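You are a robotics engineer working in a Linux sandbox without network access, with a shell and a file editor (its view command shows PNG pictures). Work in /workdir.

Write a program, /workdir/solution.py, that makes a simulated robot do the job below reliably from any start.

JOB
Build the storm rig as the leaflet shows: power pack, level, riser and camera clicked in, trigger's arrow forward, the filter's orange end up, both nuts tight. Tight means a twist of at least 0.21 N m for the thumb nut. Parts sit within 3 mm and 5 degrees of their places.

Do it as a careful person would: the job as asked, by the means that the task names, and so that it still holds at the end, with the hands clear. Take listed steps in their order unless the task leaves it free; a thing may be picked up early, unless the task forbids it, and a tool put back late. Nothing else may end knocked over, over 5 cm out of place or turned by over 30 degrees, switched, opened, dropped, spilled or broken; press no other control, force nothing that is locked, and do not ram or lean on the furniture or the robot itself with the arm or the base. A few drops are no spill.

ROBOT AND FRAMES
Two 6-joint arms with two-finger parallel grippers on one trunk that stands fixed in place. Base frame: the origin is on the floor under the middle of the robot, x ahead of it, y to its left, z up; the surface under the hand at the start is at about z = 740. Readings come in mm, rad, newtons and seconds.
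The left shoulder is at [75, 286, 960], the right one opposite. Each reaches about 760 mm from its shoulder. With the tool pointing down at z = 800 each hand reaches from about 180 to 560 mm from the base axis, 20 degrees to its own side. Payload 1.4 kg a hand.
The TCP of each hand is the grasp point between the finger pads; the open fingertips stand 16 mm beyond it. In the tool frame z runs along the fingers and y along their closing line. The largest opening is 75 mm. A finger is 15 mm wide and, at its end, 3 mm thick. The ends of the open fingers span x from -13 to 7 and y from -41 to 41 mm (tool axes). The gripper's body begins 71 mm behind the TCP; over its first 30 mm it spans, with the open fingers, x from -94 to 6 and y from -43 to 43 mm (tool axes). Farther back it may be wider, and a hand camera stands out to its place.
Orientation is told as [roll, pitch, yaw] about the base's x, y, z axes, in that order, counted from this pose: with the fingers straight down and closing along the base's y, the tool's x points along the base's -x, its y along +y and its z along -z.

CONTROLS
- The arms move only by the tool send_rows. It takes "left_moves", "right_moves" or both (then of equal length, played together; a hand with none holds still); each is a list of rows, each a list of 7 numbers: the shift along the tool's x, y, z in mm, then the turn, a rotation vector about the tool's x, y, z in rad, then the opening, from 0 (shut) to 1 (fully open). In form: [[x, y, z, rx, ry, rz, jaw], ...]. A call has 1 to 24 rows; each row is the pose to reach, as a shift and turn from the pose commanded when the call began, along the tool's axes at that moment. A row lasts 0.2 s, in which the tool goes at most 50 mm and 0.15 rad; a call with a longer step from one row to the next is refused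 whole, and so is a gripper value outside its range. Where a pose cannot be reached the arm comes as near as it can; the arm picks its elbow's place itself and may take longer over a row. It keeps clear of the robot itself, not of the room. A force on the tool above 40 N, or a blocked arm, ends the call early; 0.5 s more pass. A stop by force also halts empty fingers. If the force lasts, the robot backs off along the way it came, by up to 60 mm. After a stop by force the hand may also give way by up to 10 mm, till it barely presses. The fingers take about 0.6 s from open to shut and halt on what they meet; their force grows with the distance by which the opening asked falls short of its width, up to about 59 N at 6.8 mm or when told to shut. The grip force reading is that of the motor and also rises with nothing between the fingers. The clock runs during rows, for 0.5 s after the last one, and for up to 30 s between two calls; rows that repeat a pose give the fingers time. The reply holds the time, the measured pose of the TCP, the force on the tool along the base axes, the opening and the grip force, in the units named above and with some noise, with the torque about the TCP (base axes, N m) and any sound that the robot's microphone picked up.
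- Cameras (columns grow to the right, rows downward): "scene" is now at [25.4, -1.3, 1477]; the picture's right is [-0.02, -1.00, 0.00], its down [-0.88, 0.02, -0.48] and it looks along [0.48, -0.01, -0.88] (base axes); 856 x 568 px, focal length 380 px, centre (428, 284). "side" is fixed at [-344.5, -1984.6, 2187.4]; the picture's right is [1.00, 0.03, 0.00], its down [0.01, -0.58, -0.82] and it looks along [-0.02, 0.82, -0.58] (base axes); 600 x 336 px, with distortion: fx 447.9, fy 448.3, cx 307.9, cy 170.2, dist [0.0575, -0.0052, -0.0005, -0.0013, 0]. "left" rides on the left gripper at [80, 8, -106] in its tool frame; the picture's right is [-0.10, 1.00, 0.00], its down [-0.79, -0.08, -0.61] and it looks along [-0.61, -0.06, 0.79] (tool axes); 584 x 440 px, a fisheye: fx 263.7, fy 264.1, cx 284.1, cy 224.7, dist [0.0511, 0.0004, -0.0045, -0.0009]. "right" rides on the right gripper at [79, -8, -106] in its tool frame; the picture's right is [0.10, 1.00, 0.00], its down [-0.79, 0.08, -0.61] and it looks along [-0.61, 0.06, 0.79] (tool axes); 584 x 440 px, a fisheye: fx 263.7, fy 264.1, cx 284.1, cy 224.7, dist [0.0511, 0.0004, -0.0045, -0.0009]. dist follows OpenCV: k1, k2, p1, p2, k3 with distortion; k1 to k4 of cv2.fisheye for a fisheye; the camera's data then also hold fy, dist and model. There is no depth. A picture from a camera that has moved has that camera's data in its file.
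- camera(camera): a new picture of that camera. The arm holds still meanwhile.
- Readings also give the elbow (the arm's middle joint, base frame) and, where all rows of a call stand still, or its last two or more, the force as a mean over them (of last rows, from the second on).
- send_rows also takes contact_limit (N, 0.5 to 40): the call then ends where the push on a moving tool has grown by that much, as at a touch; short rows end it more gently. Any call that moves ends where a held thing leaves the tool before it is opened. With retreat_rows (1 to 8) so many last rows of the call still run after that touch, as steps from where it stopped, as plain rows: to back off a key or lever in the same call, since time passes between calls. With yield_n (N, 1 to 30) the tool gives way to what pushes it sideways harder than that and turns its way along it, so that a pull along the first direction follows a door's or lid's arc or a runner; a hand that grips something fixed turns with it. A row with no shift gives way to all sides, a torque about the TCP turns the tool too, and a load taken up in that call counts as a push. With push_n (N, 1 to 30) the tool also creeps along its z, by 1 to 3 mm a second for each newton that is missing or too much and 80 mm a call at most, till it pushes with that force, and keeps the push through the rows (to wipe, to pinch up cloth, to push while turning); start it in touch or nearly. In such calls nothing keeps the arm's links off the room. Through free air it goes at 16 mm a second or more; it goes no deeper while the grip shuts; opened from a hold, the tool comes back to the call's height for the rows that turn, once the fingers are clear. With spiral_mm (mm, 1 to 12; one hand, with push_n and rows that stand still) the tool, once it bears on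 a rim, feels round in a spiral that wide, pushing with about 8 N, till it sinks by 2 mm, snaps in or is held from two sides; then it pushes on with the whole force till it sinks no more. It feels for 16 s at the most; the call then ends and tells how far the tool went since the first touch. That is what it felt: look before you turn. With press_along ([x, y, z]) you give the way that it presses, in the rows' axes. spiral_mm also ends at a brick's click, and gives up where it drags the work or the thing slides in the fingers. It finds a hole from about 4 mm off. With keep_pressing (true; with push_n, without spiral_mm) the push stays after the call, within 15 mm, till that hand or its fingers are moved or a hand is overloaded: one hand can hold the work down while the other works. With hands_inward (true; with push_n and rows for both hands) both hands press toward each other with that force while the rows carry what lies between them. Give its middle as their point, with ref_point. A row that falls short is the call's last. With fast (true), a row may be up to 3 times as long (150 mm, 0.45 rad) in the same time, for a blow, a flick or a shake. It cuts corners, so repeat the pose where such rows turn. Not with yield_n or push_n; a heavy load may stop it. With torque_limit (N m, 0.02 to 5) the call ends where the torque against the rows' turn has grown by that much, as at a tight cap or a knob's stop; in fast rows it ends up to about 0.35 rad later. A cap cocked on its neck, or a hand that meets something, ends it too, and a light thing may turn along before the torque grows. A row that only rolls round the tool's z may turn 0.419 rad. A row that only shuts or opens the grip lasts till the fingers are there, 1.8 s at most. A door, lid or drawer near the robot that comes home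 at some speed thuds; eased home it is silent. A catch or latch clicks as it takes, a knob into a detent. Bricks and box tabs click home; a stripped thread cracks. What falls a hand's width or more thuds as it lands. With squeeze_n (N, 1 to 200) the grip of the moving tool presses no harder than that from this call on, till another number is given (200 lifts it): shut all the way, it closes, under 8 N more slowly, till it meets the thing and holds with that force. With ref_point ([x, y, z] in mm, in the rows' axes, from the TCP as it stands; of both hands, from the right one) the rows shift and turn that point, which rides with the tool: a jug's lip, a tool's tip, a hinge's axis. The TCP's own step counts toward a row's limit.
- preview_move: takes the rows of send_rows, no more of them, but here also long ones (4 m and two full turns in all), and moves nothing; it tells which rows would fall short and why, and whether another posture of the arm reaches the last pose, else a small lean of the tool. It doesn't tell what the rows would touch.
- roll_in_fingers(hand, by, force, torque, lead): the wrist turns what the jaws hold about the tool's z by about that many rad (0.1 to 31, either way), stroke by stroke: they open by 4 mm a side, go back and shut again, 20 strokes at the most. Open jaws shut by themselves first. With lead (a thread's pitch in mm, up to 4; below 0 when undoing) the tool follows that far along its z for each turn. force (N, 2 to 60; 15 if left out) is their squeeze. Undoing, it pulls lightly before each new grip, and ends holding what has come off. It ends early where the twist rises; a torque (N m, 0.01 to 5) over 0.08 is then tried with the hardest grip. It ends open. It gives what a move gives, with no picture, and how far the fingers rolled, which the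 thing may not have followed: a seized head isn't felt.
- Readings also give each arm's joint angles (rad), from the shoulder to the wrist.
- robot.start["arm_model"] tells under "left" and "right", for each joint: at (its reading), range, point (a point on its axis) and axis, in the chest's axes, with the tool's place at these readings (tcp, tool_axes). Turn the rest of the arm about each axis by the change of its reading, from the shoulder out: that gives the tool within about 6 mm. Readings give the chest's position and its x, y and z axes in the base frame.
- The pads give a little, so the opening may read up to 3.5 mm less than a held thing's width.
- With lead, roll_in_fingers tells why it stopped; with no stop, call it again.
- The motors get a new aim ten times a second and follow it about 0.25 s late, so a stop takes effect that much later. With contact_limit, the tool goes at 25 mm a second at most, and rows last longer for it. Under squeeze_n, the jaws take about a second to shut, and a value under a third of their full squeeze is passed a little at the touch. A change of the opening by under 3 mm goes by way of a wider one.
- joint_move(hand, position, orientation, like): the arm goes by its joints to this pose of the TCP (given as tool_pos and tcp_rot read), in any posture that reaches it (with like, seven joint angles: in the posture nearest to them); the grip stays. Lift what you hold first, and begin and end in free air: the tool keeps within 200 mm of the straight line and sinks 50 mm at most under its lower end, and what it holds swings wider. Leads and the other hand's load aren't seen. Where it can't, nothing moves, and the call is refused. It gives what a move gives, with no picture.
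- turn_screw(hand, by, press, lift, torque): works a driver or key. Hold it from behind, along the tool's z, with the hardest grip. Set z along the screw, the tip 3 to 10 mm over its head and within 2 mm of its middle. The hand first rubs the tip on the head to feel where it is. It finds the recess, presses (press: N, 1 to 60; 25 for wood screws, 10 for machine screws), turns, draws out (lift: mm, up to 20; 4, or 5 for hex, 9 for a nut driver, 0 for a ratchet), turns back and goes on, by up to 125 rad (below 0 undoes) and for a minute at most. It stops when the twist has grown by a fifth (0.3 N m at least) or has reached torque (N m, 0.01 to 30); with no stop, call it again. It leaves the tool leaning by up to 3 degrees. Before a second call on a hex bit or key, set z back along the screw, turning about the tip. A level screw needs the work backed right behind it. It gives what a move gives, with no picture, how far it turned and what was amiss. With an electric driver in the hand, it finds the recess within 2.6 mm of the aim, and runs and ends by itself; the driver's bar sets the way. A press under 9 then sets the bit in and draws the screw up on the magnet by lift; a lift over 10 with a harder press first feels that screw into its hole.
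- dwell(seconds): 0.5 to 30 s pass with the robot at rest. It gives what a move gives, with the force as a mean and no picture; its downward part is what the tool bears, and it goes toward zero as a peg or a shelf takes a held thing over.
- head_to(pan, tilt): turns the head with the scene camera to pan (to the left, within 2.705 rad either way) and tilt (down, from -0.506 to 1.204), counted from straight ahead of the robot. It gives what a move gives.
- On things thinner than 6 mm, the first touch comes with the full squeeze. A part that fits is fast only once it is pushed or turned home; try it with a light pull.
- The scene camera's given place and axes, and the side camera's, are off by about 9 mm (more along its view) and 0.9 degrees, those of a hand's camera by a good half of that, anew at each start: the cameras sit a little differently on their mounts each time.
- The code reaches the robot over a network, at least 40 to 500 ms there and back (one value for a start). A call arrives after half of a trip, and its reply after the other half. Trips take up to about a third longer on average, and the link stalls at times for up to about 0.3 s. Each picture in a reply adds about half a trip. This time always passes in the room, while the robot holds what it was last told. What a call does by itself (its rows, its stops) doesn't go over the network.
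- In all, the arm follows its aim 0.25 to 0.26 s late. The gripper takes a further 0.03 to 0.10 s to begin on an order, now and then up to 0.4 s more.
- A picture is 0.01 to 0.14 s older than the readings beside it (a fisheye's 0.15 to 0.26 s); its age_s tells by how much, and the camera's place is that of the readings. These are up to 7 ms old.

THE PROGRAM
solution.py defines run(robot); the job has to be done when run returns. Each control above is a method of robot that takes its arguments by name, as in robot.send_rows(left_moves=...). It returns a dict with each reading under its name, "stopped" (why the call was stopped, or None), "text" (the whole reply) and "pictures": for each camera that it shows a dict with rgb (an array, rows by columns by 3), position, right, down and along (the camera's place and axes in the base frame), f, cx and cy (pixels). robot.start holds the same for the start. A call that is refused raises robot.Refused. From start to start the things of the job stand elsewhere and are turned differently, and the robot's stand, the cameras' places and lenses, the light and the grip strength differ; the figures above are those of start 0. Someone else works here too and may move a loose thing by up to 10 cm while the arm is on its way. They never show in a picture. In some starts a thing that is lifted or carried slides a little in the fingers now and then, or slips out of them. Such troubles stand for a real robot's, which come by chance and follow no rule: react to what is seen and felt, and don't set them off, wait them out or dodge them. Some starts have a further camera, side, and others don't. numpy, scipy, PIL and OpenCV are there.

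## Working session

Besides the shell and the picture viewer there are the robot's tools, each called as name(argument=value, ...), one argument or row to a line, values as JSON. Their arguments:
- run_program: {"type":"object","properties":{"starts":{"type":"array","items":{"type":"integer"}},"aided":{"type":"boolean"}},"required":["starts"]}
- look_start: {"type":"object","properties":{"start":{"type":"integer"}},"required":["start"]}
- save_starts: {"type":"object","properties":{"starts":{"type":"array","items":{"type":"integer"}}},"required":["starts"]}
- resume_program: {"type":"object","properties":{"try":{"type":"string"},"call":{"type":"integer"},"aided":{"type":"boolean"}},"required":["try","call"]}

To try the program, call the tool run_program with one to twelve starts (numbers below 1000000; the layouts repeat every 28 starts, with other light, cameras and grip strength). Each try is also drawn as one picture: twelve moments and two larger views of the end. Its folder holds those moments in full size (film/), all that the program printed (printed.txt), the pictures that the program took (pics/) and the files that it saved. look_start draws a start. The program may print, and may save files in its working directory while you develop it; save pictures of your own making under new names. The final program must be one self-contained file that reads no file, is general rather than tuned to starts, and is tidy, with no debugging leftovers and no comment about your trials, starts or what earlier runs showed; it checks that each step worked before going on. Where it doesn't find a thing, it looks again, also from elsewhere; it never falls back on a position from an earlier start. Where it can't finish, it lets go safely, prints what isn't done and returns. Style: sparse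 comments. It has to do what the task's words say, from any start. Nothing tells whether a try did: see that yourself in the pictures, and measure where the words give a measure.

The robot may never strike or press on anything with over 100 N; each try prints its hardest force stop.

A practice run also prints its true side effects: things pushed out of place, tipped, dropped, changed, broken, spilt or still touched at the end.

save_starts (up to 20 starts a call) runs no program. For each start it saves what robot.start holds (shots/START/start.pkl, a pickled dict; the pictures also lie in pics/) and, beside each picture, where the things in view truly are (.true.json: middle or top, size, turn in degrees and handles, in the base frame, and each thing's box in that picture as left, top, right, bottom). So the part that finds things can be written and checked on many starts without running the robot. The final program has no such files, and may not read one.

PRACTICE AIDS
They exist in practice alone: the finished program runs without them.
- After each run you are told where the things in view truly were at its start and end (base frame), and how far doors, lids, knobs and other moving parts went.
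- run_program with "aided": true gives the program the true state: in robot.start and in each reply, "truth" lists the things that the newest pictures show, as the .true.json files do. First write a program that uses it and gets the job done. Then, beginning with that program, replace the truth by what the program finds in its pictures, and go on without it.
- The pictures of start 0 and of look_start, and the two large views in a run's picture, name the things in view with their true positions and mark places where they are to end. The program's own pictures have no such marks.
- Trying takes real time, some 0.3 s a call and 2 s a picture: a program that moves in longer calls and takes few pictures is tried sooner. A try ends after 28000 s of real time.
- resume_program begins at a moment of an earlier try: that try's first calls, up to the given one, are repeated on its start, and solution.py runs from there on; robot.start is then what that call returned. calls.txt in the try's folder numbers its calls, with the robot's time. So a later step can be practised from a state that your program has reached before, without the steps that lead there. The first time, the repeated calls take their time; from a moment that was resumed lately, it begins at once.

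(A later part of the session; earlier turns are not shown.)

```bash
cd /workdir && cat src/j_skills.py
```

```text
# ---------------------------------------------------------------- handling parts

Seat = namedtuple('Seat', 'base at entry drop')
GRIP_SPREAD = np.array([1.0, 0.3, 1.0, 0.01, 0.015, 0.01])
CREEP_SPREAD = np.array([0.3, 0.05, 0.3, 0.002, 0.005, 0.002])
SLIDE_SPREAD = np.array([3, 0.3, 3, 0.01, 0.08, 0.02])
SEAT_SPREAD = np.array([0.4, 0.4, 0.4, 0.006, 0.006, 0.012])
PITCH, THREAD, TIGHT = 1.25, 7.0, 0.29


def short_of(seat, part):
    return (inv(seat.base.T @ seat.at) @ part.T)[:3, 3] @ unit(seat.entry)


def mouth_of(seat):
    """How far short of its seat a part has surely entered."""
    return 0.9 * norm(seat.entry) - 3


def lies_in(seat, part):
    T = inv(seat.base.T @ seat.at) @ part.T
    return (short_of(seat, part) < mouth_of(seat) and norm(np.cross(T[:3, 3], unit(seat.entry))) < 4
            and gap(part.kind.twins, T)[1].min() < 0.2)


class Skills(Hands):
    def see_held(self, view, arm, slid):
        """Follows the part in the hand; with `slid` it is also looked for farther down and turned in the fingers."""
        part = arm.held
        self.belief.loosen(arm.grasp.slot, CREEP_SPREAD)
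        if slid:
            match, (M, spread) = self.match(view, part), self.expected(view, part)
            downs = unit(np.array([EZ, -EZ @ arm.T[:3, :3] * (1, 0, 1)]))
            moves = np.vstack([*(pose(length * downs) for length in (0, 4, 8, 12, 16)),
                               pose(8 * EZ) @ spin(1, np.array([-0.24, -0.12, 0.12, 0.24])) @ pose(-8 * EZ)])[1:]
            merits = [self.fit(match, inv(view.camera.T) @ arm.T @ move @ inv(arm.T) @ part.T, BETWEEN_VIEWS / 2).merit
                      for move in moves]
            if max(merits) > max(merits[0], self.fit(match, M, spread).merit - 0.1) + 0.18:
                arm.grasp.local = moves[np.argmax(merits)] @ arm.grasp.local
                self.belief.loosen(arm.grasp.slot, SLIDE_SPREAD)
                self.note('slid', untwist(moves[np.argmax(merits)]), np.round(merits, 2).tolist())
        if self.track(view, part, least=0.3) is False and slid:
            self.belief.loosen(arm.grasp.slot, SLIDE_SPREAD)
            self.track(view, part)

    def watch(self, arm, base=None, slid=False):
        """Looks at the part in the hand and at what it is to meet. A pinched filter shows only edge-on."""
        before = base and base.T
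        view, _ = self.look(arm, *filter(None, [base]))
        if not (arm.held.kind in FILTERS and arm.grip.width < 5):
            self.see_held(view, arm, slid)
        if base and (base not in self.present() or norm(base.T[:3, 3] - before[:3, 3]) > 15):
            raise Setback(f'the {base.kind.name} does not stand as expected')

    def witness(self, arm, base):
        """The other hand's camera checks from the side how the part sits in the fingers."""
        other, point = self.other(arm), self.middle(arm.held)
        options = self.viewpoints(other, point, 170, 280, self.obstacles(other), 500)
        sights = unit(apply(other.kin.frames(options)[3], other.camera.local[:3, 3]) - point)
        for q in options[np.argsort(-np.abs(sights @ arm.T[:3, 1]))[:3]]:
            try:
                self.travel(other, q)
            except NoWay:
                continue
            view = self.look(other, base)[0]
            self.see_fingers(view, arm)
            before = arm.grasp.local
            self.belief.loosen(arm.grasp.slot, SLIDE_SPREAD)
            self.see_held(view, arm, True)
            self.note('witness', untwist(inv(before) @ arm.grasp.local) * np.r_[1, 1, 1, 57, 57, 57])
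            return self.park(other)

    def tool_for(self, arm, T):
        """The tool's pose that brings the held part to T."""
        return T @ inv(arm.held.T) @ arm.T

    def best_twin(self, costs, arm, grip, kind, T, layout):
        for margin in (1, 0):
            found = costs(arm, grip, kind, T, layout, margin)
            if np.isfinite(found.min()):
                return kind.twins[found.argmin()]
        raise Setback(f'there is no room for the hand at the {kind.name}')

    def actual_grip(self, arm):
        return replace(arm.grip, T=inv(arm.held.T) @ arm.T)

    def held_twin(self, costs, arm, T, base=None):
        return self.best_twin(costs, arm, self.actual_grip(arm), arm.held.kind, T, self.layout(base))

    def close_in(self, arm, thing, hold):
        """Brings the open fingers round a thing. `hold` is the tool's pose in the thing's frame."""
        def check():
            seen = self.look(arm, thing)[1][thing]
            if thing.kind.round:
                thing.local = thing.local @ spin(2, yaw_of(inv(thing.T) @ before))
            unseen = seen is False and not (self.other(arm).held or thing.shows_poorly())
            if unseen or max(gap(before, thing.T) / np.array([18, 0.25])) > 1:
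                raise Setback(f'the {thing.kind.name} does not stand as expected')
            q = arm.kin.joints(backed(thing.T @ hold, np.array([0, 15, 30])))
            if clearance(arm, q, arm.jaw, without(self.obstacles(arm, thing), thing))[0].min() < -5:
                raise Setback(f'something stands in the way to the {thing.kind.name}')
        before = thing.T
        self.go(arm, backed(thing.T @ hold, BACK_OFF))
        check()
        self.reach(arm, backed(thing.T @ hold, BACK_OFF - 5), 8)
        self.reach(arm, backed(thing.T @ hold, 26), 3, 10)
        check()
        if gap(arm.T, backed(thing.T @ hold, 26))[0] > 4:
            self.reach(arm, backed(thing.T @ hold, 26), 3, 10)
        if arm.grip.width == FULL_OPENING:
            return self.straddle(arm, thing, thing.T @ hold)
        if self.straight(arm, thing.T @ hold, 6, contact_limit=14):
            self.straight(arm, backed(arm.T, 5), 6)
        self.reach(arm, thing.T @ hold, 1.3, 6, contact_limit=14)

    def straddle(self, arm, part, T, roll=0.08):
        """One fingertip pushes a flat filter along; the other is then rolled down past its far edge."""
        def rolled(angles):
            return tip @ twist(np.multiply.outer(angles, np.r_[0, 0, 0, np.cross(EY, down)])) @ inv(tip)
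        tip, down = pose((0, FULL_OPENING / 2, FINGER[0, 0])), -EZ @ T[:3, :3]
        self.reach(arm, raised(T @ pose(5 * EY) @ rolled(roll), 3), 1.2, 4)
        self.straight(arm, raised(arm.T, -10), 2, contact_limit=3)
        self.press(arm, -EZ, 2, 4)
        self.note('tip down', apply(arm.T, [[0, 37.5, 16], [0, -37.5, 16]]))
        along = -T[:3, 1] @ arm.T[:3, :3]
        self.play(arm, line(np.eye(4), pose(20 * along), 12), push_n=2, press_along=down.tolist())
        self.note('pushed', apply(arm.T, [[0, 37.5, 16], [0, -37.5, 16]]))
        share = np.linspace(0.1, 1, 10)
        self.play(arm, pose(np.outer(share, 3 * along)) @ rolled(-roll * share), push_n=10, press_along=down.tolist())
        self.note('rolled', apply(arm.T, [[0, 37.5, 16], [0, -37.5, 16]]))
        part.local = pose(T[:3, 1] * ((arm.T - T)[:3, 3] @ T[:3, 1])) @ part.local

    def back_off(self, arm, distance=BACK_OFF):
        path = line(arm.T, backed(arm.T, distance), int(distance))
        path = path[np.cumprod(joint_room(arm.kin.joints(path)) > 0) > 0]
        if len(path):
            self.straight(arm, path[-1], 14)

    def let_go(self, arm, play=4.0, distance=BACK_OFF):
        arm.held = None
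        self.set_jaw(arm, open_for(arm.grip, play))
        arm.bear(0)
        self.back_off(arm, distance)

    def take_hold(self, part, way, hold=None):
        arm, grip, kind = way.arm, way.grip, part.kind
        if hold is None:
            hold = self.best_twin(pick_costs, arm, grip.closing(), kind, part.T, without(self.layout(part), part)) @ grip.T
        arm.jaw, arm.grip, closing = open_for(grip), grip, replace(grip, T=hold).closing().T
        self.close_in(arm, part, closing)
        offset = untwist(inv(arm.T) @ part.T @ closing) * (1, 0, 1, 0, 1, 0)
        self.set_jaw(arm, 0)
        if not arm.holds():
            self.let_go(arm, 9)
            raise Setback(f'the fingers did not get hold of the {kind.name}')
        arm.held, arm.aim, arm.failures = part, arm.told(arm.q), 0
        arm.sure = grip.fine and isinstance(part.parent, (Thing, type(None))) and not part.fallen
        arm.grasp.reset(arm, twist(offset), GRIP_SPREAD * (1 if arm.sure else (2, 2, 2, 4, 3, 4)))
        part.reset(arm.grasp, inv(grip.T), np.zeros(6))
        arm.bear(kind.mass)

    def pick(self, part, way):
        kind, seated = part.kind, part.rides_on(self.plate)
        self.take_hold(part, way)
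        part.haunts, sunk = [part.T], max(TABLE - apply(part.T, part.shape.skin)[:, 2].min(), 0)
        lift = part.T[:3, :3] @ seat_offsets(kind)[2] if seated else lift_offsets(kind)[-1] + sunk * EZ
        self.reach(way.arm, pose(lift) @ way.arm.T, 4, 8)

    def put_down(self, arm, spot):
        part = arm.held
        spot = spot @ self.held_twin(pick_costs, arm, spot)
        self.go(arm, self.tool_for(arm, raised(spot, 22)))
        self.watch(arm, slid=True)
        if flat_distances(self.layout(part), apply(spot, part.shape.skin)).min() < -2:
            raise Setback(f'the spot for the {part.kind.name} is not free')
        self.reach(arm, self.tool_for(arm, raised(spot, 5)), 2, 8)
        if self.straight(arm, self.tool_for(arm, raised(spot, -5)), 3, contact_limit=5) and (part.T - spot)[2, 3] > 3:
            self.press(arm, -EZ, 4)
        part.fallen = lean_of(spot) > 0.05
        if part.fallen:
            part.reset(None, spot, ADRIFT)
        else:
            part.reset(None, levelled(part.T), on_table(3, 0.04))
        part.setbacks.clear()
        self.let_go(arm, 8)
        if self.look(arm, part)[1][part] is False:
            part.lose(fallen=True)
            raise Setback(f'the {part.kind.name} did not stay as it was set down')

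    def pass_on(self, plan):
        """One hand takes a part over from the other."""
        giver = plan.give.arm
        self.go(giver, self.tool_for(giver, plan.T))
        self.watch(giver, slid=True)
        self.take_hold(giver.held, plan.take, plan.hold)
        self.let_go(giver, 9)

    def slide_plate(self, way, goal):
        """The plate is too heavy to carry: the hand takes half of its weight and slides it. The arm gives like a spring."""
        arm, plate = way.arm, self.plate
        self.take_hold(plate, way)
        try:
            stopped = self.straight(arm, raised(arm.T, 8), 6)
            for _ in range(36):
                here, strain = levelled(plate.T), inv(arm.aim) @ arm.told(arm.q)
                steps = max(gap(here, goal) / np.array([18, 0.09]))
                if stopped or steps < 0.25 or norm(strain[:3, 3]) > 85:
                    break
                stopped = self.straight(arm, slide(here, goal, int(steps) + 2)[1] @ inv(here) @ arm.T, 10)
            self.note('strain', untwist(strain) * np.r_[1, 1, 1, 57, 57, 57], _)
            if not stopped:
                self.play(arm, line(np.eye(4), inv(arm.aim) @ arm.told(arm.q), 12))
        finally:
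            plate.reset(None, levelled(plate.T), on_table(5, 0.05))
            plate.known, plate.fallen = True, False
            self.let_go(arm, 8)
        self.look(arm, plate)

    def drag(self, part, way, shift):
        """Draws a part over the table with shut fingertips."""
        arm, before = way.arm, part.T
        arm.jaw = 0
        self.go(arm, raised(part.T @ way.grip.T, 25))
        for height in (12, 5):
            unseen = self.look(arm, part)[1][part] is False and not part.shows_poorly()
            moved = self.middle(part) - apply(before, part.shape.middle)
            if unseen or norm(moved) > 18:
                raise Setback(f'the {part.kind.name} does not stand as expected')
            self.reach(arm, pose(moved + height * EZ) @ before @ way.grip.T, 1.0, 6)
        self.straight(arm, raised(arm.T, -12), 3, contact_limit=4)
        self.press(arm, -EZ, 8)
        start = arm.T
        for share in np.linspace(0, 1, int(norm(shift) / 25) + 2)[1:]:
            self.straight(arm, pose(share * shift + (arm.T - start)[2, 3] * EZ) @ start, 6, push_n=8,
                          press_along=(-EZ @ arm.T[:3, :3]).tolist())
        part.reset(None, pose((arm.T - start)[:3, 3] * (1, 1, 0)) @ part.T, adjoint(inv(pose(R=part.T[:3, :3]))) * on_table(10, 0.2))
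        self.reach(arm, raised(arm.T, 25), 5, 10)
        if not self.look(arm, part)[1][part] and part.fallen:
            raise Setback(f'the {part.kind.name} has not moved as expected')

    # -- fitting

    def press(self, arm, direction, force, rows=6, **options):
        along = direction @ arm.T[:3, :3]
        return self.play(arm, [np.eye(4)] * rows, push_n=force, press_along=along.tolist(), **options)

    def press_home(self, arm, part):
        """Presses on a part's top with shut fingertips; it then lies flat in its seat."""
        def over(height):
            return backed(pose(apply(part.T, part.kind.top) + height * EZ, turn), FINGER[0, 0])
        turn = arm.T[:3, :3]
        self.set_jaw(arm, 0)
        self.reach(arm, over(20), 3, 12)
        self.look(arm, part)
        self.reach(arm, over(8), 1.5, 8)
        self.straight(arm, over(-4), 3, contact_limit=5)
        for force in (12, 18, 24) if part.kind.clicks else (8,):
            if not self.clicked():
                self.press(arm, -EZ, force, 8)
        self.reach(arm, over(30), 6, 10)

    def engage(self, arm, seat, twin, aside, unsure):
        """One try at working the held part into its seat, aimed `aside` of the middle."""
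        kind, (base, at, entry, drop) = arm.held.kind, seat
        depth, out = norm(entry), unit(entry)

        def tool(distance, up=0.0):
            return self.tool_for(arm, base.T @ at @ pose(distance * out + up * EZ + aside) @ twin)
        self.go(arm, tool(depth + HOVER, 10))
        self.sounds.clear()
        self.watch(arm, base, slid=True)
        if unsure:
            self.witness(arm, base)
        # That a long part has slid hardly shows.
        spare = 3.5 * (kind in RACKED)
        for height, within, speed in ((6, 1.5, 8), (3, 0.9, 4)):
            self.reach(arm, tool(depth + height + spare), within, speed, contact_limit=16)
            self.watch(arm, base)
        self.note('aimed', (inv(base.T @ at) @ arm.held.T)[:3, 3])
        self.reach(arm, tool(depth + 2.5 + spare), 0.9, 4)
        self.straight(arm, tool(drop - 2), 3, contact_limit=6)
        touch = short_of(seat, arm.held)
        self.note('lowered', (inv(base.T @ at) @ arm.held.T)[:3, 3])
        if touch > max(mouth_of(seat), drop + 3):
            self.press(arm, -base.T[:3, :3] @ out, 10, spiral_mm=3)
            self.note('spiral', (inv(base.T @ at) @ arm.held.T)[:3, 3])
        if not (drop or self.clicked() or short_of(seat, arm.held) > mouth_of(seat)):
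            self.press(arm, -base.T[:3, :3] @ out, 12, 8)
        self.watch(arm, base)
        self.note('seen', (inv(base.T @ at) @ arm.held.T)[:3, 3])
        if short_of(seat, arm.held) > depth + 1 and out[2]:
            arm.grasp.local = pose((touch - depth) * -EZ @ arm.T[:3, :3]) @ arm.grasp.local

    def insert(self, arm, seat):
        """Brings the held part into a seat, which lies at `at` in the frame of `base`, and leaves it there."""
        part, (base, at, entry, drop) = arm.held, seat
        twin, out = self.held_twin(seat_costs, arm, base.T @ at, base), unit(entry)
        part.haunts[1:] = [base.T @ at @ pose(share * entry) @ twin for share in (0, 0.5, 1)]
        for attempt in range(4):
            doubts = attempt + arm.failures + (part.kind in RACKED) * (2 - arm.sure)
            self.engage(arm, seat, twin, np.cross(out, self.rng.normal(size=3)) * 0.5 * (attempt > 1), doubts > 1)
            short = short_of(seat, part)
            if self.clicked() or short < max(drop + 4, mouth_of(seat) * (attempt > 0)):
                self.set_seated(part, seat)
                self.let_go(arm, distance=NUT_BACK_OFF if part.kind is NUT else BACK_OFF)
                return self.finish(arm, part, seat, short > drop + 3)
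            self.reach(arm, pose((norm(entry) + HOVER - short) * base.T[:3, :3] @ out) @ arm.T, 4, 8)
        raise Setback(f'the {part.kind.name} did not go home')

    def set_seated(self, part, seat):
        out, short = unit(seat.entry), short_of(seat, part) * (part.kind is NUT)
        twin = min(part.kind.twins, key=lambda twin: gap(seat.base.T @ seat.at @ twin, part.T)[1])
        part.reset(seat.base, seat.at @ pose(short * out) @ twin, SEAT_SPREAD + 1.5 * np.r_[out, 0, 0, 0])
        part.fallen = False

    def finish(self, arm, part, seat, doubtful):
        """Checks a part that has been left in its seat, and presses it home if need be."""
        kind, seen = part.kind, self.look(arm, part)[1][part]
        self.note('left', (inv(seat.base.T @ seat.at) @ part.T)[:3, 3], self.sounds, seen)
        if kind.top and (not self.clicked() if kind.clicks else doubtful or seen is False or short_of(seat, part) > 2):
            self.press_home(arm, part)
            seen = self.look(arm, part)[1][part]
            self.note('pressed home', (inv(seat.base.T @ seat.at) @ part.T)[:3, 3], self.sounds, seen)
        if kind.clicks and self.clicked():
            return
        if seen is False:
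            part.lose(fallen=True)
        if kind.clicks or seen is False or kind is not NUT and short_of(seat, part) > 3:
            raise Setback(f'the {kind.name} is not home')

    # -- screwing

    def twist_on(self, arm, rows):
        return float(np.dot(self.play(arm, rows)[arm.name + '_ft_torque'], -arm.T[:3, 2]))

    def stroke_range(self, arm, nut, grip):
        """The longest run of turns about a nut, clockwise, that the hand has room for."""
        yaws = np.arange(0, -4 * PI, -0.035)
        tools = pose(nut.T[:3, 3]) @ spin(2, yaws) @ grip.T
        free = set(roomy(arm, tools, open_for(grip, 5), without(self.layout(nut), nut))[0])
        runs = [list(run) for fits, run in itertools.groupby(range(len(yaws)), free.__contains__) if fits]
        return yaws[max(runs, key=len, default=[])]

    def snug(self, arm, tools, friction):
        """Turns on in small steps while the twist grows. True once the nut is tight."""
        twists = []
        for before, T in itertools.pairwise(arm.told(arm.kin.joints(tools))):
            twists.append(self.twist_on(arm, [inv(before) @ T] * 2) - friction)
            if len(twists) > 2 and np.mean(twists[-3:]) > TIGHT:
                self.note('snug', np.round(twists, 2).tolist())
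                return True
            if len(twists) > 11 and np.mean(twists[-3:]) < 0.06:
                break
        self.note('not snug', np.round(twists, 2).tolist())
        return False

    def screw(self, nut, seat):
        """Runs a nut down its stud stroke by stroke, and tightens it."""
        def tools(turns):
            return pose(nut.T[:3, 3]) @ spin(2, turns) @ grip.T

        def place():
            return np.abs(wrap(yaws - yaw_of(arm.T @ inv(grip.T)))).argmin()
        grip, frictions = usable_grips(NUT)[0], []
        arm, yaws = max(((arm, self.stroke_range(arm, nut, grip)) for arm in self.arms), key=lambda way: len(way[1]))
        if len(yaws) < 25:
            raise Setback('there is no room to turn the nut')
        arm.grip, arm.jaw = grip, open_for(grip, 5)
        above = raised(tools(yaws), NUT_BACK_OFF - 8)
        self.go(arm, above[np.minimum(joint_room(arm.kin.joints(above)), 0.15).argmax()])
        self.look(arm, nut)
        self.reach(arm, tools(yaws[place()]), 2, 6, contact_limit=10)
        for _ in range(int(3 * THREAD / PITCH * 2 * PI / np.ptp(yaws))):
            self.follow(arm, arm.kin.joints(tools(yaws[place()::-1])))
            if self.look(arm, nut)[1][nut] is False:
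                nut.lose()
                raise Setback('the nut is not on its stud')
            self.reach(arm, tools(yaws[0]), 1.2, 6)
            self.set_jaw(arm, 0)
            if not arm.holds():
                self.let_go(arm, 5, NUT_BACK_OFF)
                raise Setback('the fingers did not get hold of the nut')
            helix = raised(tools(yaws), (yaws - yaws[0]) * PITCH / (2 * PI) - 0.5)
            tight = False
            if self.follow(arm, arm.kin.joints(helix), torque_limit=0.12):
                tight = self.snug(arm, helix[place():], np.median(frictions or 0.08))
            else:
                frictions.append(self.twist_on(arm, [np.eye(4)]))
            nut.local = raised(nut.local, (yaws[place()] - yaws[0]) * PITCH / (2 * PI))
            self.belief.loosen(nut.slot, [0.3, 0.3, 0.4, 0, 0, 0])
            self.note('stroke', np.ptp(yaws), (inv(seat.at) @ nut.local)[:3, 3], np.round(frictions[-1:], 2).tolist())
            self.set_jaw(arm, open_for(grip, 5))
            if tight:
                self.back_off(arm, NUT_BACK_OFF)
                self.look(arm, nut)
                if (inv(seat.at) @ nut.local)[2, 3] > 3:
                    raise Setback('the nut binds before it bears on the roof')
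                return
        raise Setback('the nut does not get tight')
```

```bash
cd /workdir && cat src/k_job.py
```

```text
# ---------------------------------------------------------------- the job

class Builder(Skills):
    def __init__(self, robot):
        super().__init__(robot)
        self.fitted, self.done, self.attempt, self.placed = {}, 0, None, None
        self.stuck, self.tries, self.vain_searches = set(), Counter(), Counter()

    def busy(self):
        return next((arm for arm in self.arms if arm.held), None)

    # -- looking round

    def visit(self, arms, point, span=(200, 300), eyes=()):
        """Looks at a point with a hand's camera, from another side than `eyes`. Gives the view; None if no arm can."""
        def cost(option):
            arm, q = option
            side = unit(apply(arm.kin.frames(q)[3], arm.camera.local[:3, 3]) - point)
            return norm(q - arm.q) + 12 * max((side @ unit(eye - point) for eye in eyes), default=0)
        options = [(arm, q) for arm in arms for q in self.viewpoints(arm, point, *span, self.layout())[:30 if eyes else 6]]
        for arm, q in sorted(options, key=cost)[:3]:
            try:
                self.park(self.other(arm))
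                self.travel(arm, q)
            except NoWay:
                continue
            return self.look(arm)[0]
        return None

    def tour(self):
        """Gauges both arms against the plate and has a close look at every thing."""
        self.survey()
        if not self.plate.known:
            raise Setback('the plate does not show')
        for arm in self.arms:
            for jaw in (FULL_OPENING, 30):
                arm.jaw = jaw
                self.visit([arm], self.middle(self.plate), (260, 340))
            for thing in self.loose():
                if not thing.examined and thing.kind is not LEAFLET and (thing.T[1, 3] < -40) == (arm.side > 0):
                    arm.jaw = self.rng.uniform(15, FULL_OPENING)
                    self.visit([arm], self.middle(thing))
        self.search()

    def search(self):
        """Looks with the head, and with the hands for what that does not show: first where it cannot see."""
        view = self.survey()
        points = grid(np.arange(max(self.table[0, 0], 170) + 20, 720, 40), np.arange(*self.table[:, 1], 40), [TABLE + 10])
        need = 1 + sum(8.0 * (norm(points - t.T[:3, 3]) < 90) for t in self.things if not t.known) + np.zeros(len(points))
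        for _ in range(14):
            if view:
                uv, free = view.pixel(points), np.float32(self.unexplained(view))
                need *= np.where(view.shows(uv) & (view.sample(uv, free) > 0.5), 0.15, 1)
            need *= flat_distances(self.layout(), points) > 0
            if all(t.known or t.fallen for t in self.things):
                return
            near = norm(points[:, None] - points) < 110
            best = (near @ need).argmax()
            need[near[best]] *= 0.5
            view = self.visit(self.arms, points[best], (240, 380))
            if view:
                self.find_missing(view, [0.6])

    def retrieve(self, part):
        """Looks for a part that has fallen: where the head's picture hints at it, under the hand, then all over."""
        head, fall = self.picture(), np.r_[self.middle(part)[:2], TABLE + 10]
        spots = self.odd_spots(head, part, 5)
        hints = [apply(T, part.shape.middle) for merit, T, _ in self.lying_poses(head, part, spots)[:1] if merit > 0.45]
        rest = grid(np.arange(self.table[0, 0] + 40, 680, 150), np.arange(*self.table[:, 1], 150), [TABLE + 10])
        rest = rest[np.argsort(norm(rest - fall))[:12]]
        visited = []
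        for point in [*hints, fall, fall, *spots, *rest]:
            if sum(norm(point - earlier) < 70 for earlier, _ in visited) > (point is fall):
                continue
            view = self.visit(self.arms, point, (190, 300), [eye for earlier, eye in visited if norm(point - earlier) < 70])
            if view:
                visited.append((point, view.camera.T[:3, 3]))
                guesses = self.lying_poses(view, part, self.odd_spots(view, part, 4))
                self.note('guesses', point, [(round(m, 2), apply(T, part.shape.middle).round().tolist(), round(np.degrees(lean_of(T)))) for m, T, _ in guesses[:3]])
                if guesses and guesses[0][0] > 0.33 and self.inspect(part, view, guesses):
                    return
        self.vain_searches[part] += 1

    def inspect(self, part, view, guesses):
        """Makes out from several sides how a fallen part lies."""
        part.reset(None, guesses[0][1], 3 * ADRIFT)
        point, near = self.middle(part), 110 + 1.3 * part.shape.reach
        sights, eyes, guesses = [], [], guesses[:3]
        try:
            for again in (False, True, True):
                if again:
                    part.known = True
                    view = self.visit(self.arms, point, (near, near + 70), eyes)
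                    guesses += self.lying_poses(view, part, [point - part.shape.reach / 3 * EZ * (part.kind is not POST)])[:3] if view else []
                if view:
                    sights.append((self.match(view, part), inv(view.camera.T)))
                    eyes.append(view.camera.T[:3, 3])
        finally:
            part.known = False
        if self.decide(part, sights, guesses):
            return True
        part.not_at.append(point[:2])
        return False

    # -- making room

    def pick_ways(self, part, layout):
        def chastened(found):
            return {key: cost + 1.5 * sum(part.setbacks[k] for k in key) for key, cost in found.items()}
        found = chastened(ways(pick_costs, self.arms, part.kind, part.T, layout))
        if part.kind in FILTERS and abs(part.T[2, 1]) > 0.99:
            found |= chastened(flush_ways(self.arms, part.kind, part.T, layout))
        if part.parent is None and (part.fallen or min(found.values(), default=np.inf) > 5):
            found |= chastened(odd_ways(self.arms, part.kind, part.T, layout, self.rng))
        return found

    def easy_ways(self, kind):
        return {(arm, grip): 0 for arm in self.arms for grip in usable_grips(kind) if grip.cost < 0.2}

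    def take_up(self, part, way):
        self.attempt = part, way
        self.pick(part, way)

    def shift_aside(self, part, later):
        """Sets a part where it stands clear of a later layout. False if there is no way to."""
        layout = without(self.layout(part), part)
        way, spot = stopover(part.kind, self.pick_ways(part, layout), self.easy_ways(part.kind), layout, later,
                             self.table, self.rng)
        self.note('aside', part.kind.name, way and way.cost)
        if way:
            self.take_up(part, way)
            self.put_down(way.arm, spot)
        return way is not None

    def movable(self):
        return [t for t in self.loose() if t.kind.grips and t is not self.plate and not t.fallen]

    def rig_for(self, part, plate=None):
        return rig_before(steps_of(part.kind)[-1], self.plate.T if plate is None else plate)

    def clear_the_rig(self):
        """Shifts the parts that would be hard to take once the rig has grown beside them."""
        for part in self.movable():
            rig, case = self.rig_for(part), (self.arms, part.kind, part.T)
            if (self.tries[part, self.plate] < 2 and np.isinf(pick_cost(*case, rig, True))
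                    and pick_cost(*case, rig) > pick_cost(*case, {}) + 0.3):
                self.tries[part, self.plate] += self.shift_aside(part, rig)

    def get_at(self, part):
        """Draws a part nearer, or shifts a neighbour that bars the way to it. False if neither helps."""
        kind, layout = part.kind, without(self.layout(part), part)
        if part.parent is None and (part.fallen or kind.top and kind.top[2] < 20) and self.tries[part] < 5:
            way, shift = drag_plan(self.arms, part, layout, self.table, self.rng)
            if way:
                self.note('drag', kind.name, shift, way.cost)
                self.attempt = part, way
                self.tries[part] += 1
                self.drag(part, way, shift)
                return True
        now = min(self.pick_ways(part, layout).values(), default=np.inf)
        for other in sorted(self.movable(), key=lambda t: -t.shape.reach):
            if other is not part and norm(other.T[:3, 3] - part.T[:3, 3]) < 350 and self.tries[part, other] < 2:
                found = self.pick_ways(part, without(layout, other))
                if min(found.values(), default=np.inf) < now - 0.7:
                    self.tries[part, other] += 1
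                    if self.shift_aside(other, {**self.rig_for(other), **lane(min(found, key=found.get)[0], part.T)}):
                        return True
        return False

    def place_plate(self):
        plate = self.plate
        if self.busy():
            self.put_back(self.busy())
        goal, blockers = plate_plan(self.arms, plate, self.layout(), self.table, set(self.movable()) - self.stuck)
        self.note('plate', plate.T[:2, 3], np.degrees(yaw_of(plate.T)), goal[:2, 3], np.degrees(yaw_of(goal)), [t.kind.name for t in blockers])
        swept = {Ghost(PLATE.shape, i): (T, 10) for i, T in enumerate(slide(plate.T, goal, 6))}
        for part in blockers:
            if not (part.known and self.shift_aside(part, {**swept, **self.rig_for(part, goal)})):
                self.stuck |= {part} if part.known else set()
                raise Setback(f'the {part.kind.name} cannot be shifted')
        if max(gap(plate.T, goal) * np.array([1, 100])) > 5:
            way = plate_way(self.arms, plate, slide(plate.T, goal, 9), self.layout())
            if way is None:
                raise Setback('the plate cannot be slid into reach')
            self.slide_plate(way, goal)
            if max(gap(plate.T, goal) * np.array([1, 200])) > 20:
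                raise Setback('the plate did not follow the hand')
        self.placed = plate.T

    # -- the steps

    def seat_of(self, step):
        kind, under, at = STEPS[step]
        return Seat(self.plate if under is None else self.fitted[under], pose(at), kind.entry, kind.drop)

    def candidates(self, step):
        """The parts that may serve for a step; one that sits badly on the rig comes first."""
        parts = [t for t in self.present() if t.kind is STEPS[step][0] and t not in self.fitted.values()]
        return [t for t in parts if t.rides_on(self.plate)] or parts

    def seat_ways(self, step, part):
        base, at, _, _ = self.seat_of(step)
        return ways(seat_costs, self.arms, part.kind, base.T @ at, without(self.layout(base), part), True)

    def passing(self, part, first, second):
        """A meeting of the hands that leads on: to a `second` way, to one that can right the part, or to any."""
        kind, layout = part.kind, without(self.layout(), part)
        grips = usable_grips(kind) + any_grips(kind)
        takers = {(arm, grip): grip.cost + cost for grip, cost in zip(grips, cost_to_go(kind, grips))
                  for arm in self.arms if cost < STAGE + PASSING}
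        plan = meeting(kind, first, {**takers, **second}, layout, self.table, self.rng)
        if plan is None:
            goals = sorted(second, key=second.get)[:8]
            helpers = {(self.other(arm), grip): PASSING + grip.cost for grip in grips[-150:] for arm, goal in goals
                       if hand_gap(grip, goal) > HANDS_APART + 3}
            plan = meeting(kind, first, helpers, layout, self.table, self.rng)
        return plan

    def onward(self, part, first, second, limit=np.inf):
        """The best way on from the `first` ways to the `second`, by a spot on the table or by a meeting of the hands."""
        kind, layout, best = part.kind, without(self.layout(part), part), (limit, None, None)
        least = min(first.values(), default=np.inf) + min(second.values(), default=np.inf)
        for rest, cost, links in sorted(zip(kind.rests, *righting(kind)), key=lambda item: item[1]):
            if least + 2 + cost < best[0]:
                takers = {(arm, grip): cost + grip.cost for arm in self.arms for grip in links} if cost else second
                way, spot = stopover(kind, first, takers, layout, {}, self.table, self.rng, rest)
                best = min(best, (way.cost + 2, way, spot) if way else best, key=lambda option: option[0])
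        if least + PASSING + 4 < best[0]:
            plan = self.passing(part, first, second)
            best = min(best, (plan.cost + PASSING, plan.give, plan) if plan else best, key=lambda option: option[0])
        return best

    def choose(self, step):
        """The part to take for a step, how, and what to do with it if it has to be gripped anew."""
        options = []
        for part in self.candidates(step):
            first, second = self.pick_ways(part, without(self.layout(part), part)), self.seat_ways(step, part)
            way = best_way(first, second)
            if way:
                options.append((way.cost, way, None, part))
            if way is None or way.cost > 4 and part.kind not in RACKED:
                options.append((*self.onward(part, first, second, way.cost if way else np.inf), part))
        return min((option for option in options if option[1]), key=lambda option: option[0], default=[None] * 4)[1:]

    def take_for(self, step):
        name = STEPS[step][0].name
        if not self.candidates(step):
            raise Setback(f'no {name} is in sight')
        way, then, part = self.choose(step)
        if way:
            self.note('step', step, name, way.arm.name, np.degrees(lean_of(part.T @ way.grip.T @ TOOL_DOWN)).round(), round(way.cost, 1), then is not None)
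            self.take_up(part, way)
            self.hand_on(way.arm, then)
        elif not any(self.get_at(part) for part in self.candidates(step)):
            for part in self.candidates(step):
                if part.fallen:
                    part.question()
            raise Setback(f'there is no way to bring a {name} to its place')

    def hand_on(self, arm, then):
        if isinstance(then, Meeting):
            self.note('pass', arm.held.kind.name, then.take.arm.name, then.T[:3, 3], round(then.cost, 1), then.take.grip.fine)
            self.pass_on(then)
        elif then is not None:
            self.note('down', round(np.degrees(lean_of(then))))
            self.put_down(arm, then)

    def regrip(self, arm, step):
        """Sets the held part down to take it anew, or passes it to the other hand."""
        then = self.onward(arm.held, {(arm, self.actual_grip(arm)): 0}, self.seat_ways(step, arm.held))[2]
        if then is None:
            raise Setback(f'the {arm.held.kind.name} cannot be gripped anew')
        self.hand_on(arm, then)

    def fetch(self, step):
        """Gets the step's part into a hand, with a grip that serves at its seat."""
        kind, (base, at, _, _) = STEPS[step][0], self.seat_of(step)
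        if not self.busy():
            self.clear_the_rig()
        for _ in range(9):
            arm = self.busy()
            if arm is None:
                self.take_for(step)
            elif arm.held.kind is not kind or arm.failures > 1:
                self.put_back(arm)
            elif arm.grip.fine and np.isfinite(seat_costs(arm, self.actual_grip(arm), kind, base.T @ at, self.layout(base), 0).min()):
                return arm
            else:
                self.regrip(arm, step)
        raise Setback(f'the {kind.name} cannot be gripped as its place asks')

    def put_back(self, arm):
        """Returns the held part to its stand, to a free spot on the table, or to where it lay."""
        part, kind, grip = arm.held, arm.held.kind, self.actual_grip(arm)
        if kind in RACKED:
            stand, local = part.rack
            if grip.fine and np.isfinite(pick_costs(arm, grip, kind, stand.T @ local, self.layout(stand), 0).min()):
                return self.insert(arm, Seat(stand, local, (kind.lift - 8) * EZ, 0.0))
            return self.put_down(arm, part.haunts[0])
        spot = stopover(kind, {(arm, grip): 0}, self.easy_ways(kind), self.layout(part), self.rig_for(part),
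                        self.table, self.rng)[1]
        self.put_down(arm, part.haunts[0] if spot is None else spot)

    def adopt(self, part, step):
        """Takes a part that has fallen into its seat as put there."""
        seat, found = self.seat_of(step), self.seat_ways(step, part)
        arm, grip = min(found, key=found.get)
        twin = self.best_twin(seat_costs, arm, grip, part.kind, seat.base.T @ seat.at, without(self.layout(seat.base), part))
        self.go(arm, backed(raised(seat.base.T @ seat.at, max(0, short_of(seat, part))) @ twin @ grip.T, NUT_BACK_OFF + 15))
        doubtful = short_of(seat, part) > 2
        self.set_seated(part, seat)
        self.finish(arm, part, seat, doubtful)

    def do_step(self, step):
        if step <= steps_of(RISER)[0] and max(gap(self.plate.T, self.placed) * np.array([1, 200])) > 18:
            self.place_plate()
        seat = self.seat_of(step)
        if not (step in self.fitted and self.fitted[step].known):
            self.fitted.pop(step, None)
            part = next((t for t in self.candidates(step) if t.fallen and t.parent is None and lies_in(seat, t)), None)
            if part and not self.busy() and self.seat_ways(step, part):
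                self.adopt(part, step)
            else:
                arm = self.fetch(step)
                part = arm.held
                self.insert(arm, seat)
            self.fitted[step] = part
        if STEPS[step][0] is NUT:
            self.screw(self.fitted[step], seat)

    # -- setbacks

    def withdraw(self, arm):
        if clearance(arm, arm.q[None], arm.opening, self.obstacles(arm))[0][0] < 12:
            self.back_off(arm, 30)
        self.park(arm)

    def recover(self, thorough):
        """Takes the hands away and looks at everything. `thorough`: what is missing may have been knocked over."""
        if self.busy():
            self.busy().failures += 1
            self.survey()
            return
        if self.attempt:
            part, way = self.attempt
            part.setbacks.update([way.arm, way.grip])
            if part.known and part not in self.fitted.values() and (part.fallen or part.setbacks.total() == 6):
                part.question()
        self.attempt = None
        for arm in self.arms:
            self.withdraw(arm)
        self.search()
        for part in self.things:
            if not part.known and part.kind.rests and (part.fallen or thorough) and self.vain_searches[part] < 3:
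                self.retrieve(part)

    def persist(self, action, *arguments, tries=9):
        for attempt in range(tries):
            try:
                if attempt:
                    self.recover(attempt > 1)
                action(*arguments)
                self.attempt = None
                return
            except Setback as setback:
                print(f'Setback: {setback}.')
        raise Setback('too many setbacks')

    def build(self):
        self.swing_clear()
        self.persist(self.tour)
        self.persist(self.place_plate)
        for step in range(len(STEPS)):
            self.persist(self.do_step, step)
            self.done += 1

    def leave(self):
        """Lets go of what a hand still holds and takes both hands clear."""
        for arm in self.arms:
            for action in (self.put_back, self.put_back, self.release, self.withdraw, self.withdraw):
                try:
                    if arm.held or action == self.withdraw:
                        action(arm)
                except Setback as setback:
                    print(f'Setback: {setback}.')

    def release(self, arm):
        lowest = apply(arm.held.T, arm.held.shape.skin)[:, 2].min()
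        try:
            self.straight(arm, raised(arm.T, TABLE - lowest - 3), 5, contact_limit=5)
        finally:
            self.let_go(arm, 8)


def run(robot):
    builder = Builder(robot)
    try:
        builder.build()
    except Setback as setback:
        print(f'Stopped: {setback}.')
    builder.leave()
    left = [kind.name for kind, _, _ in STEPS[builder.done:]]
    print('Not done: ' + ', '.join(left) + '.' if left else 'The storm rig is built.')
```

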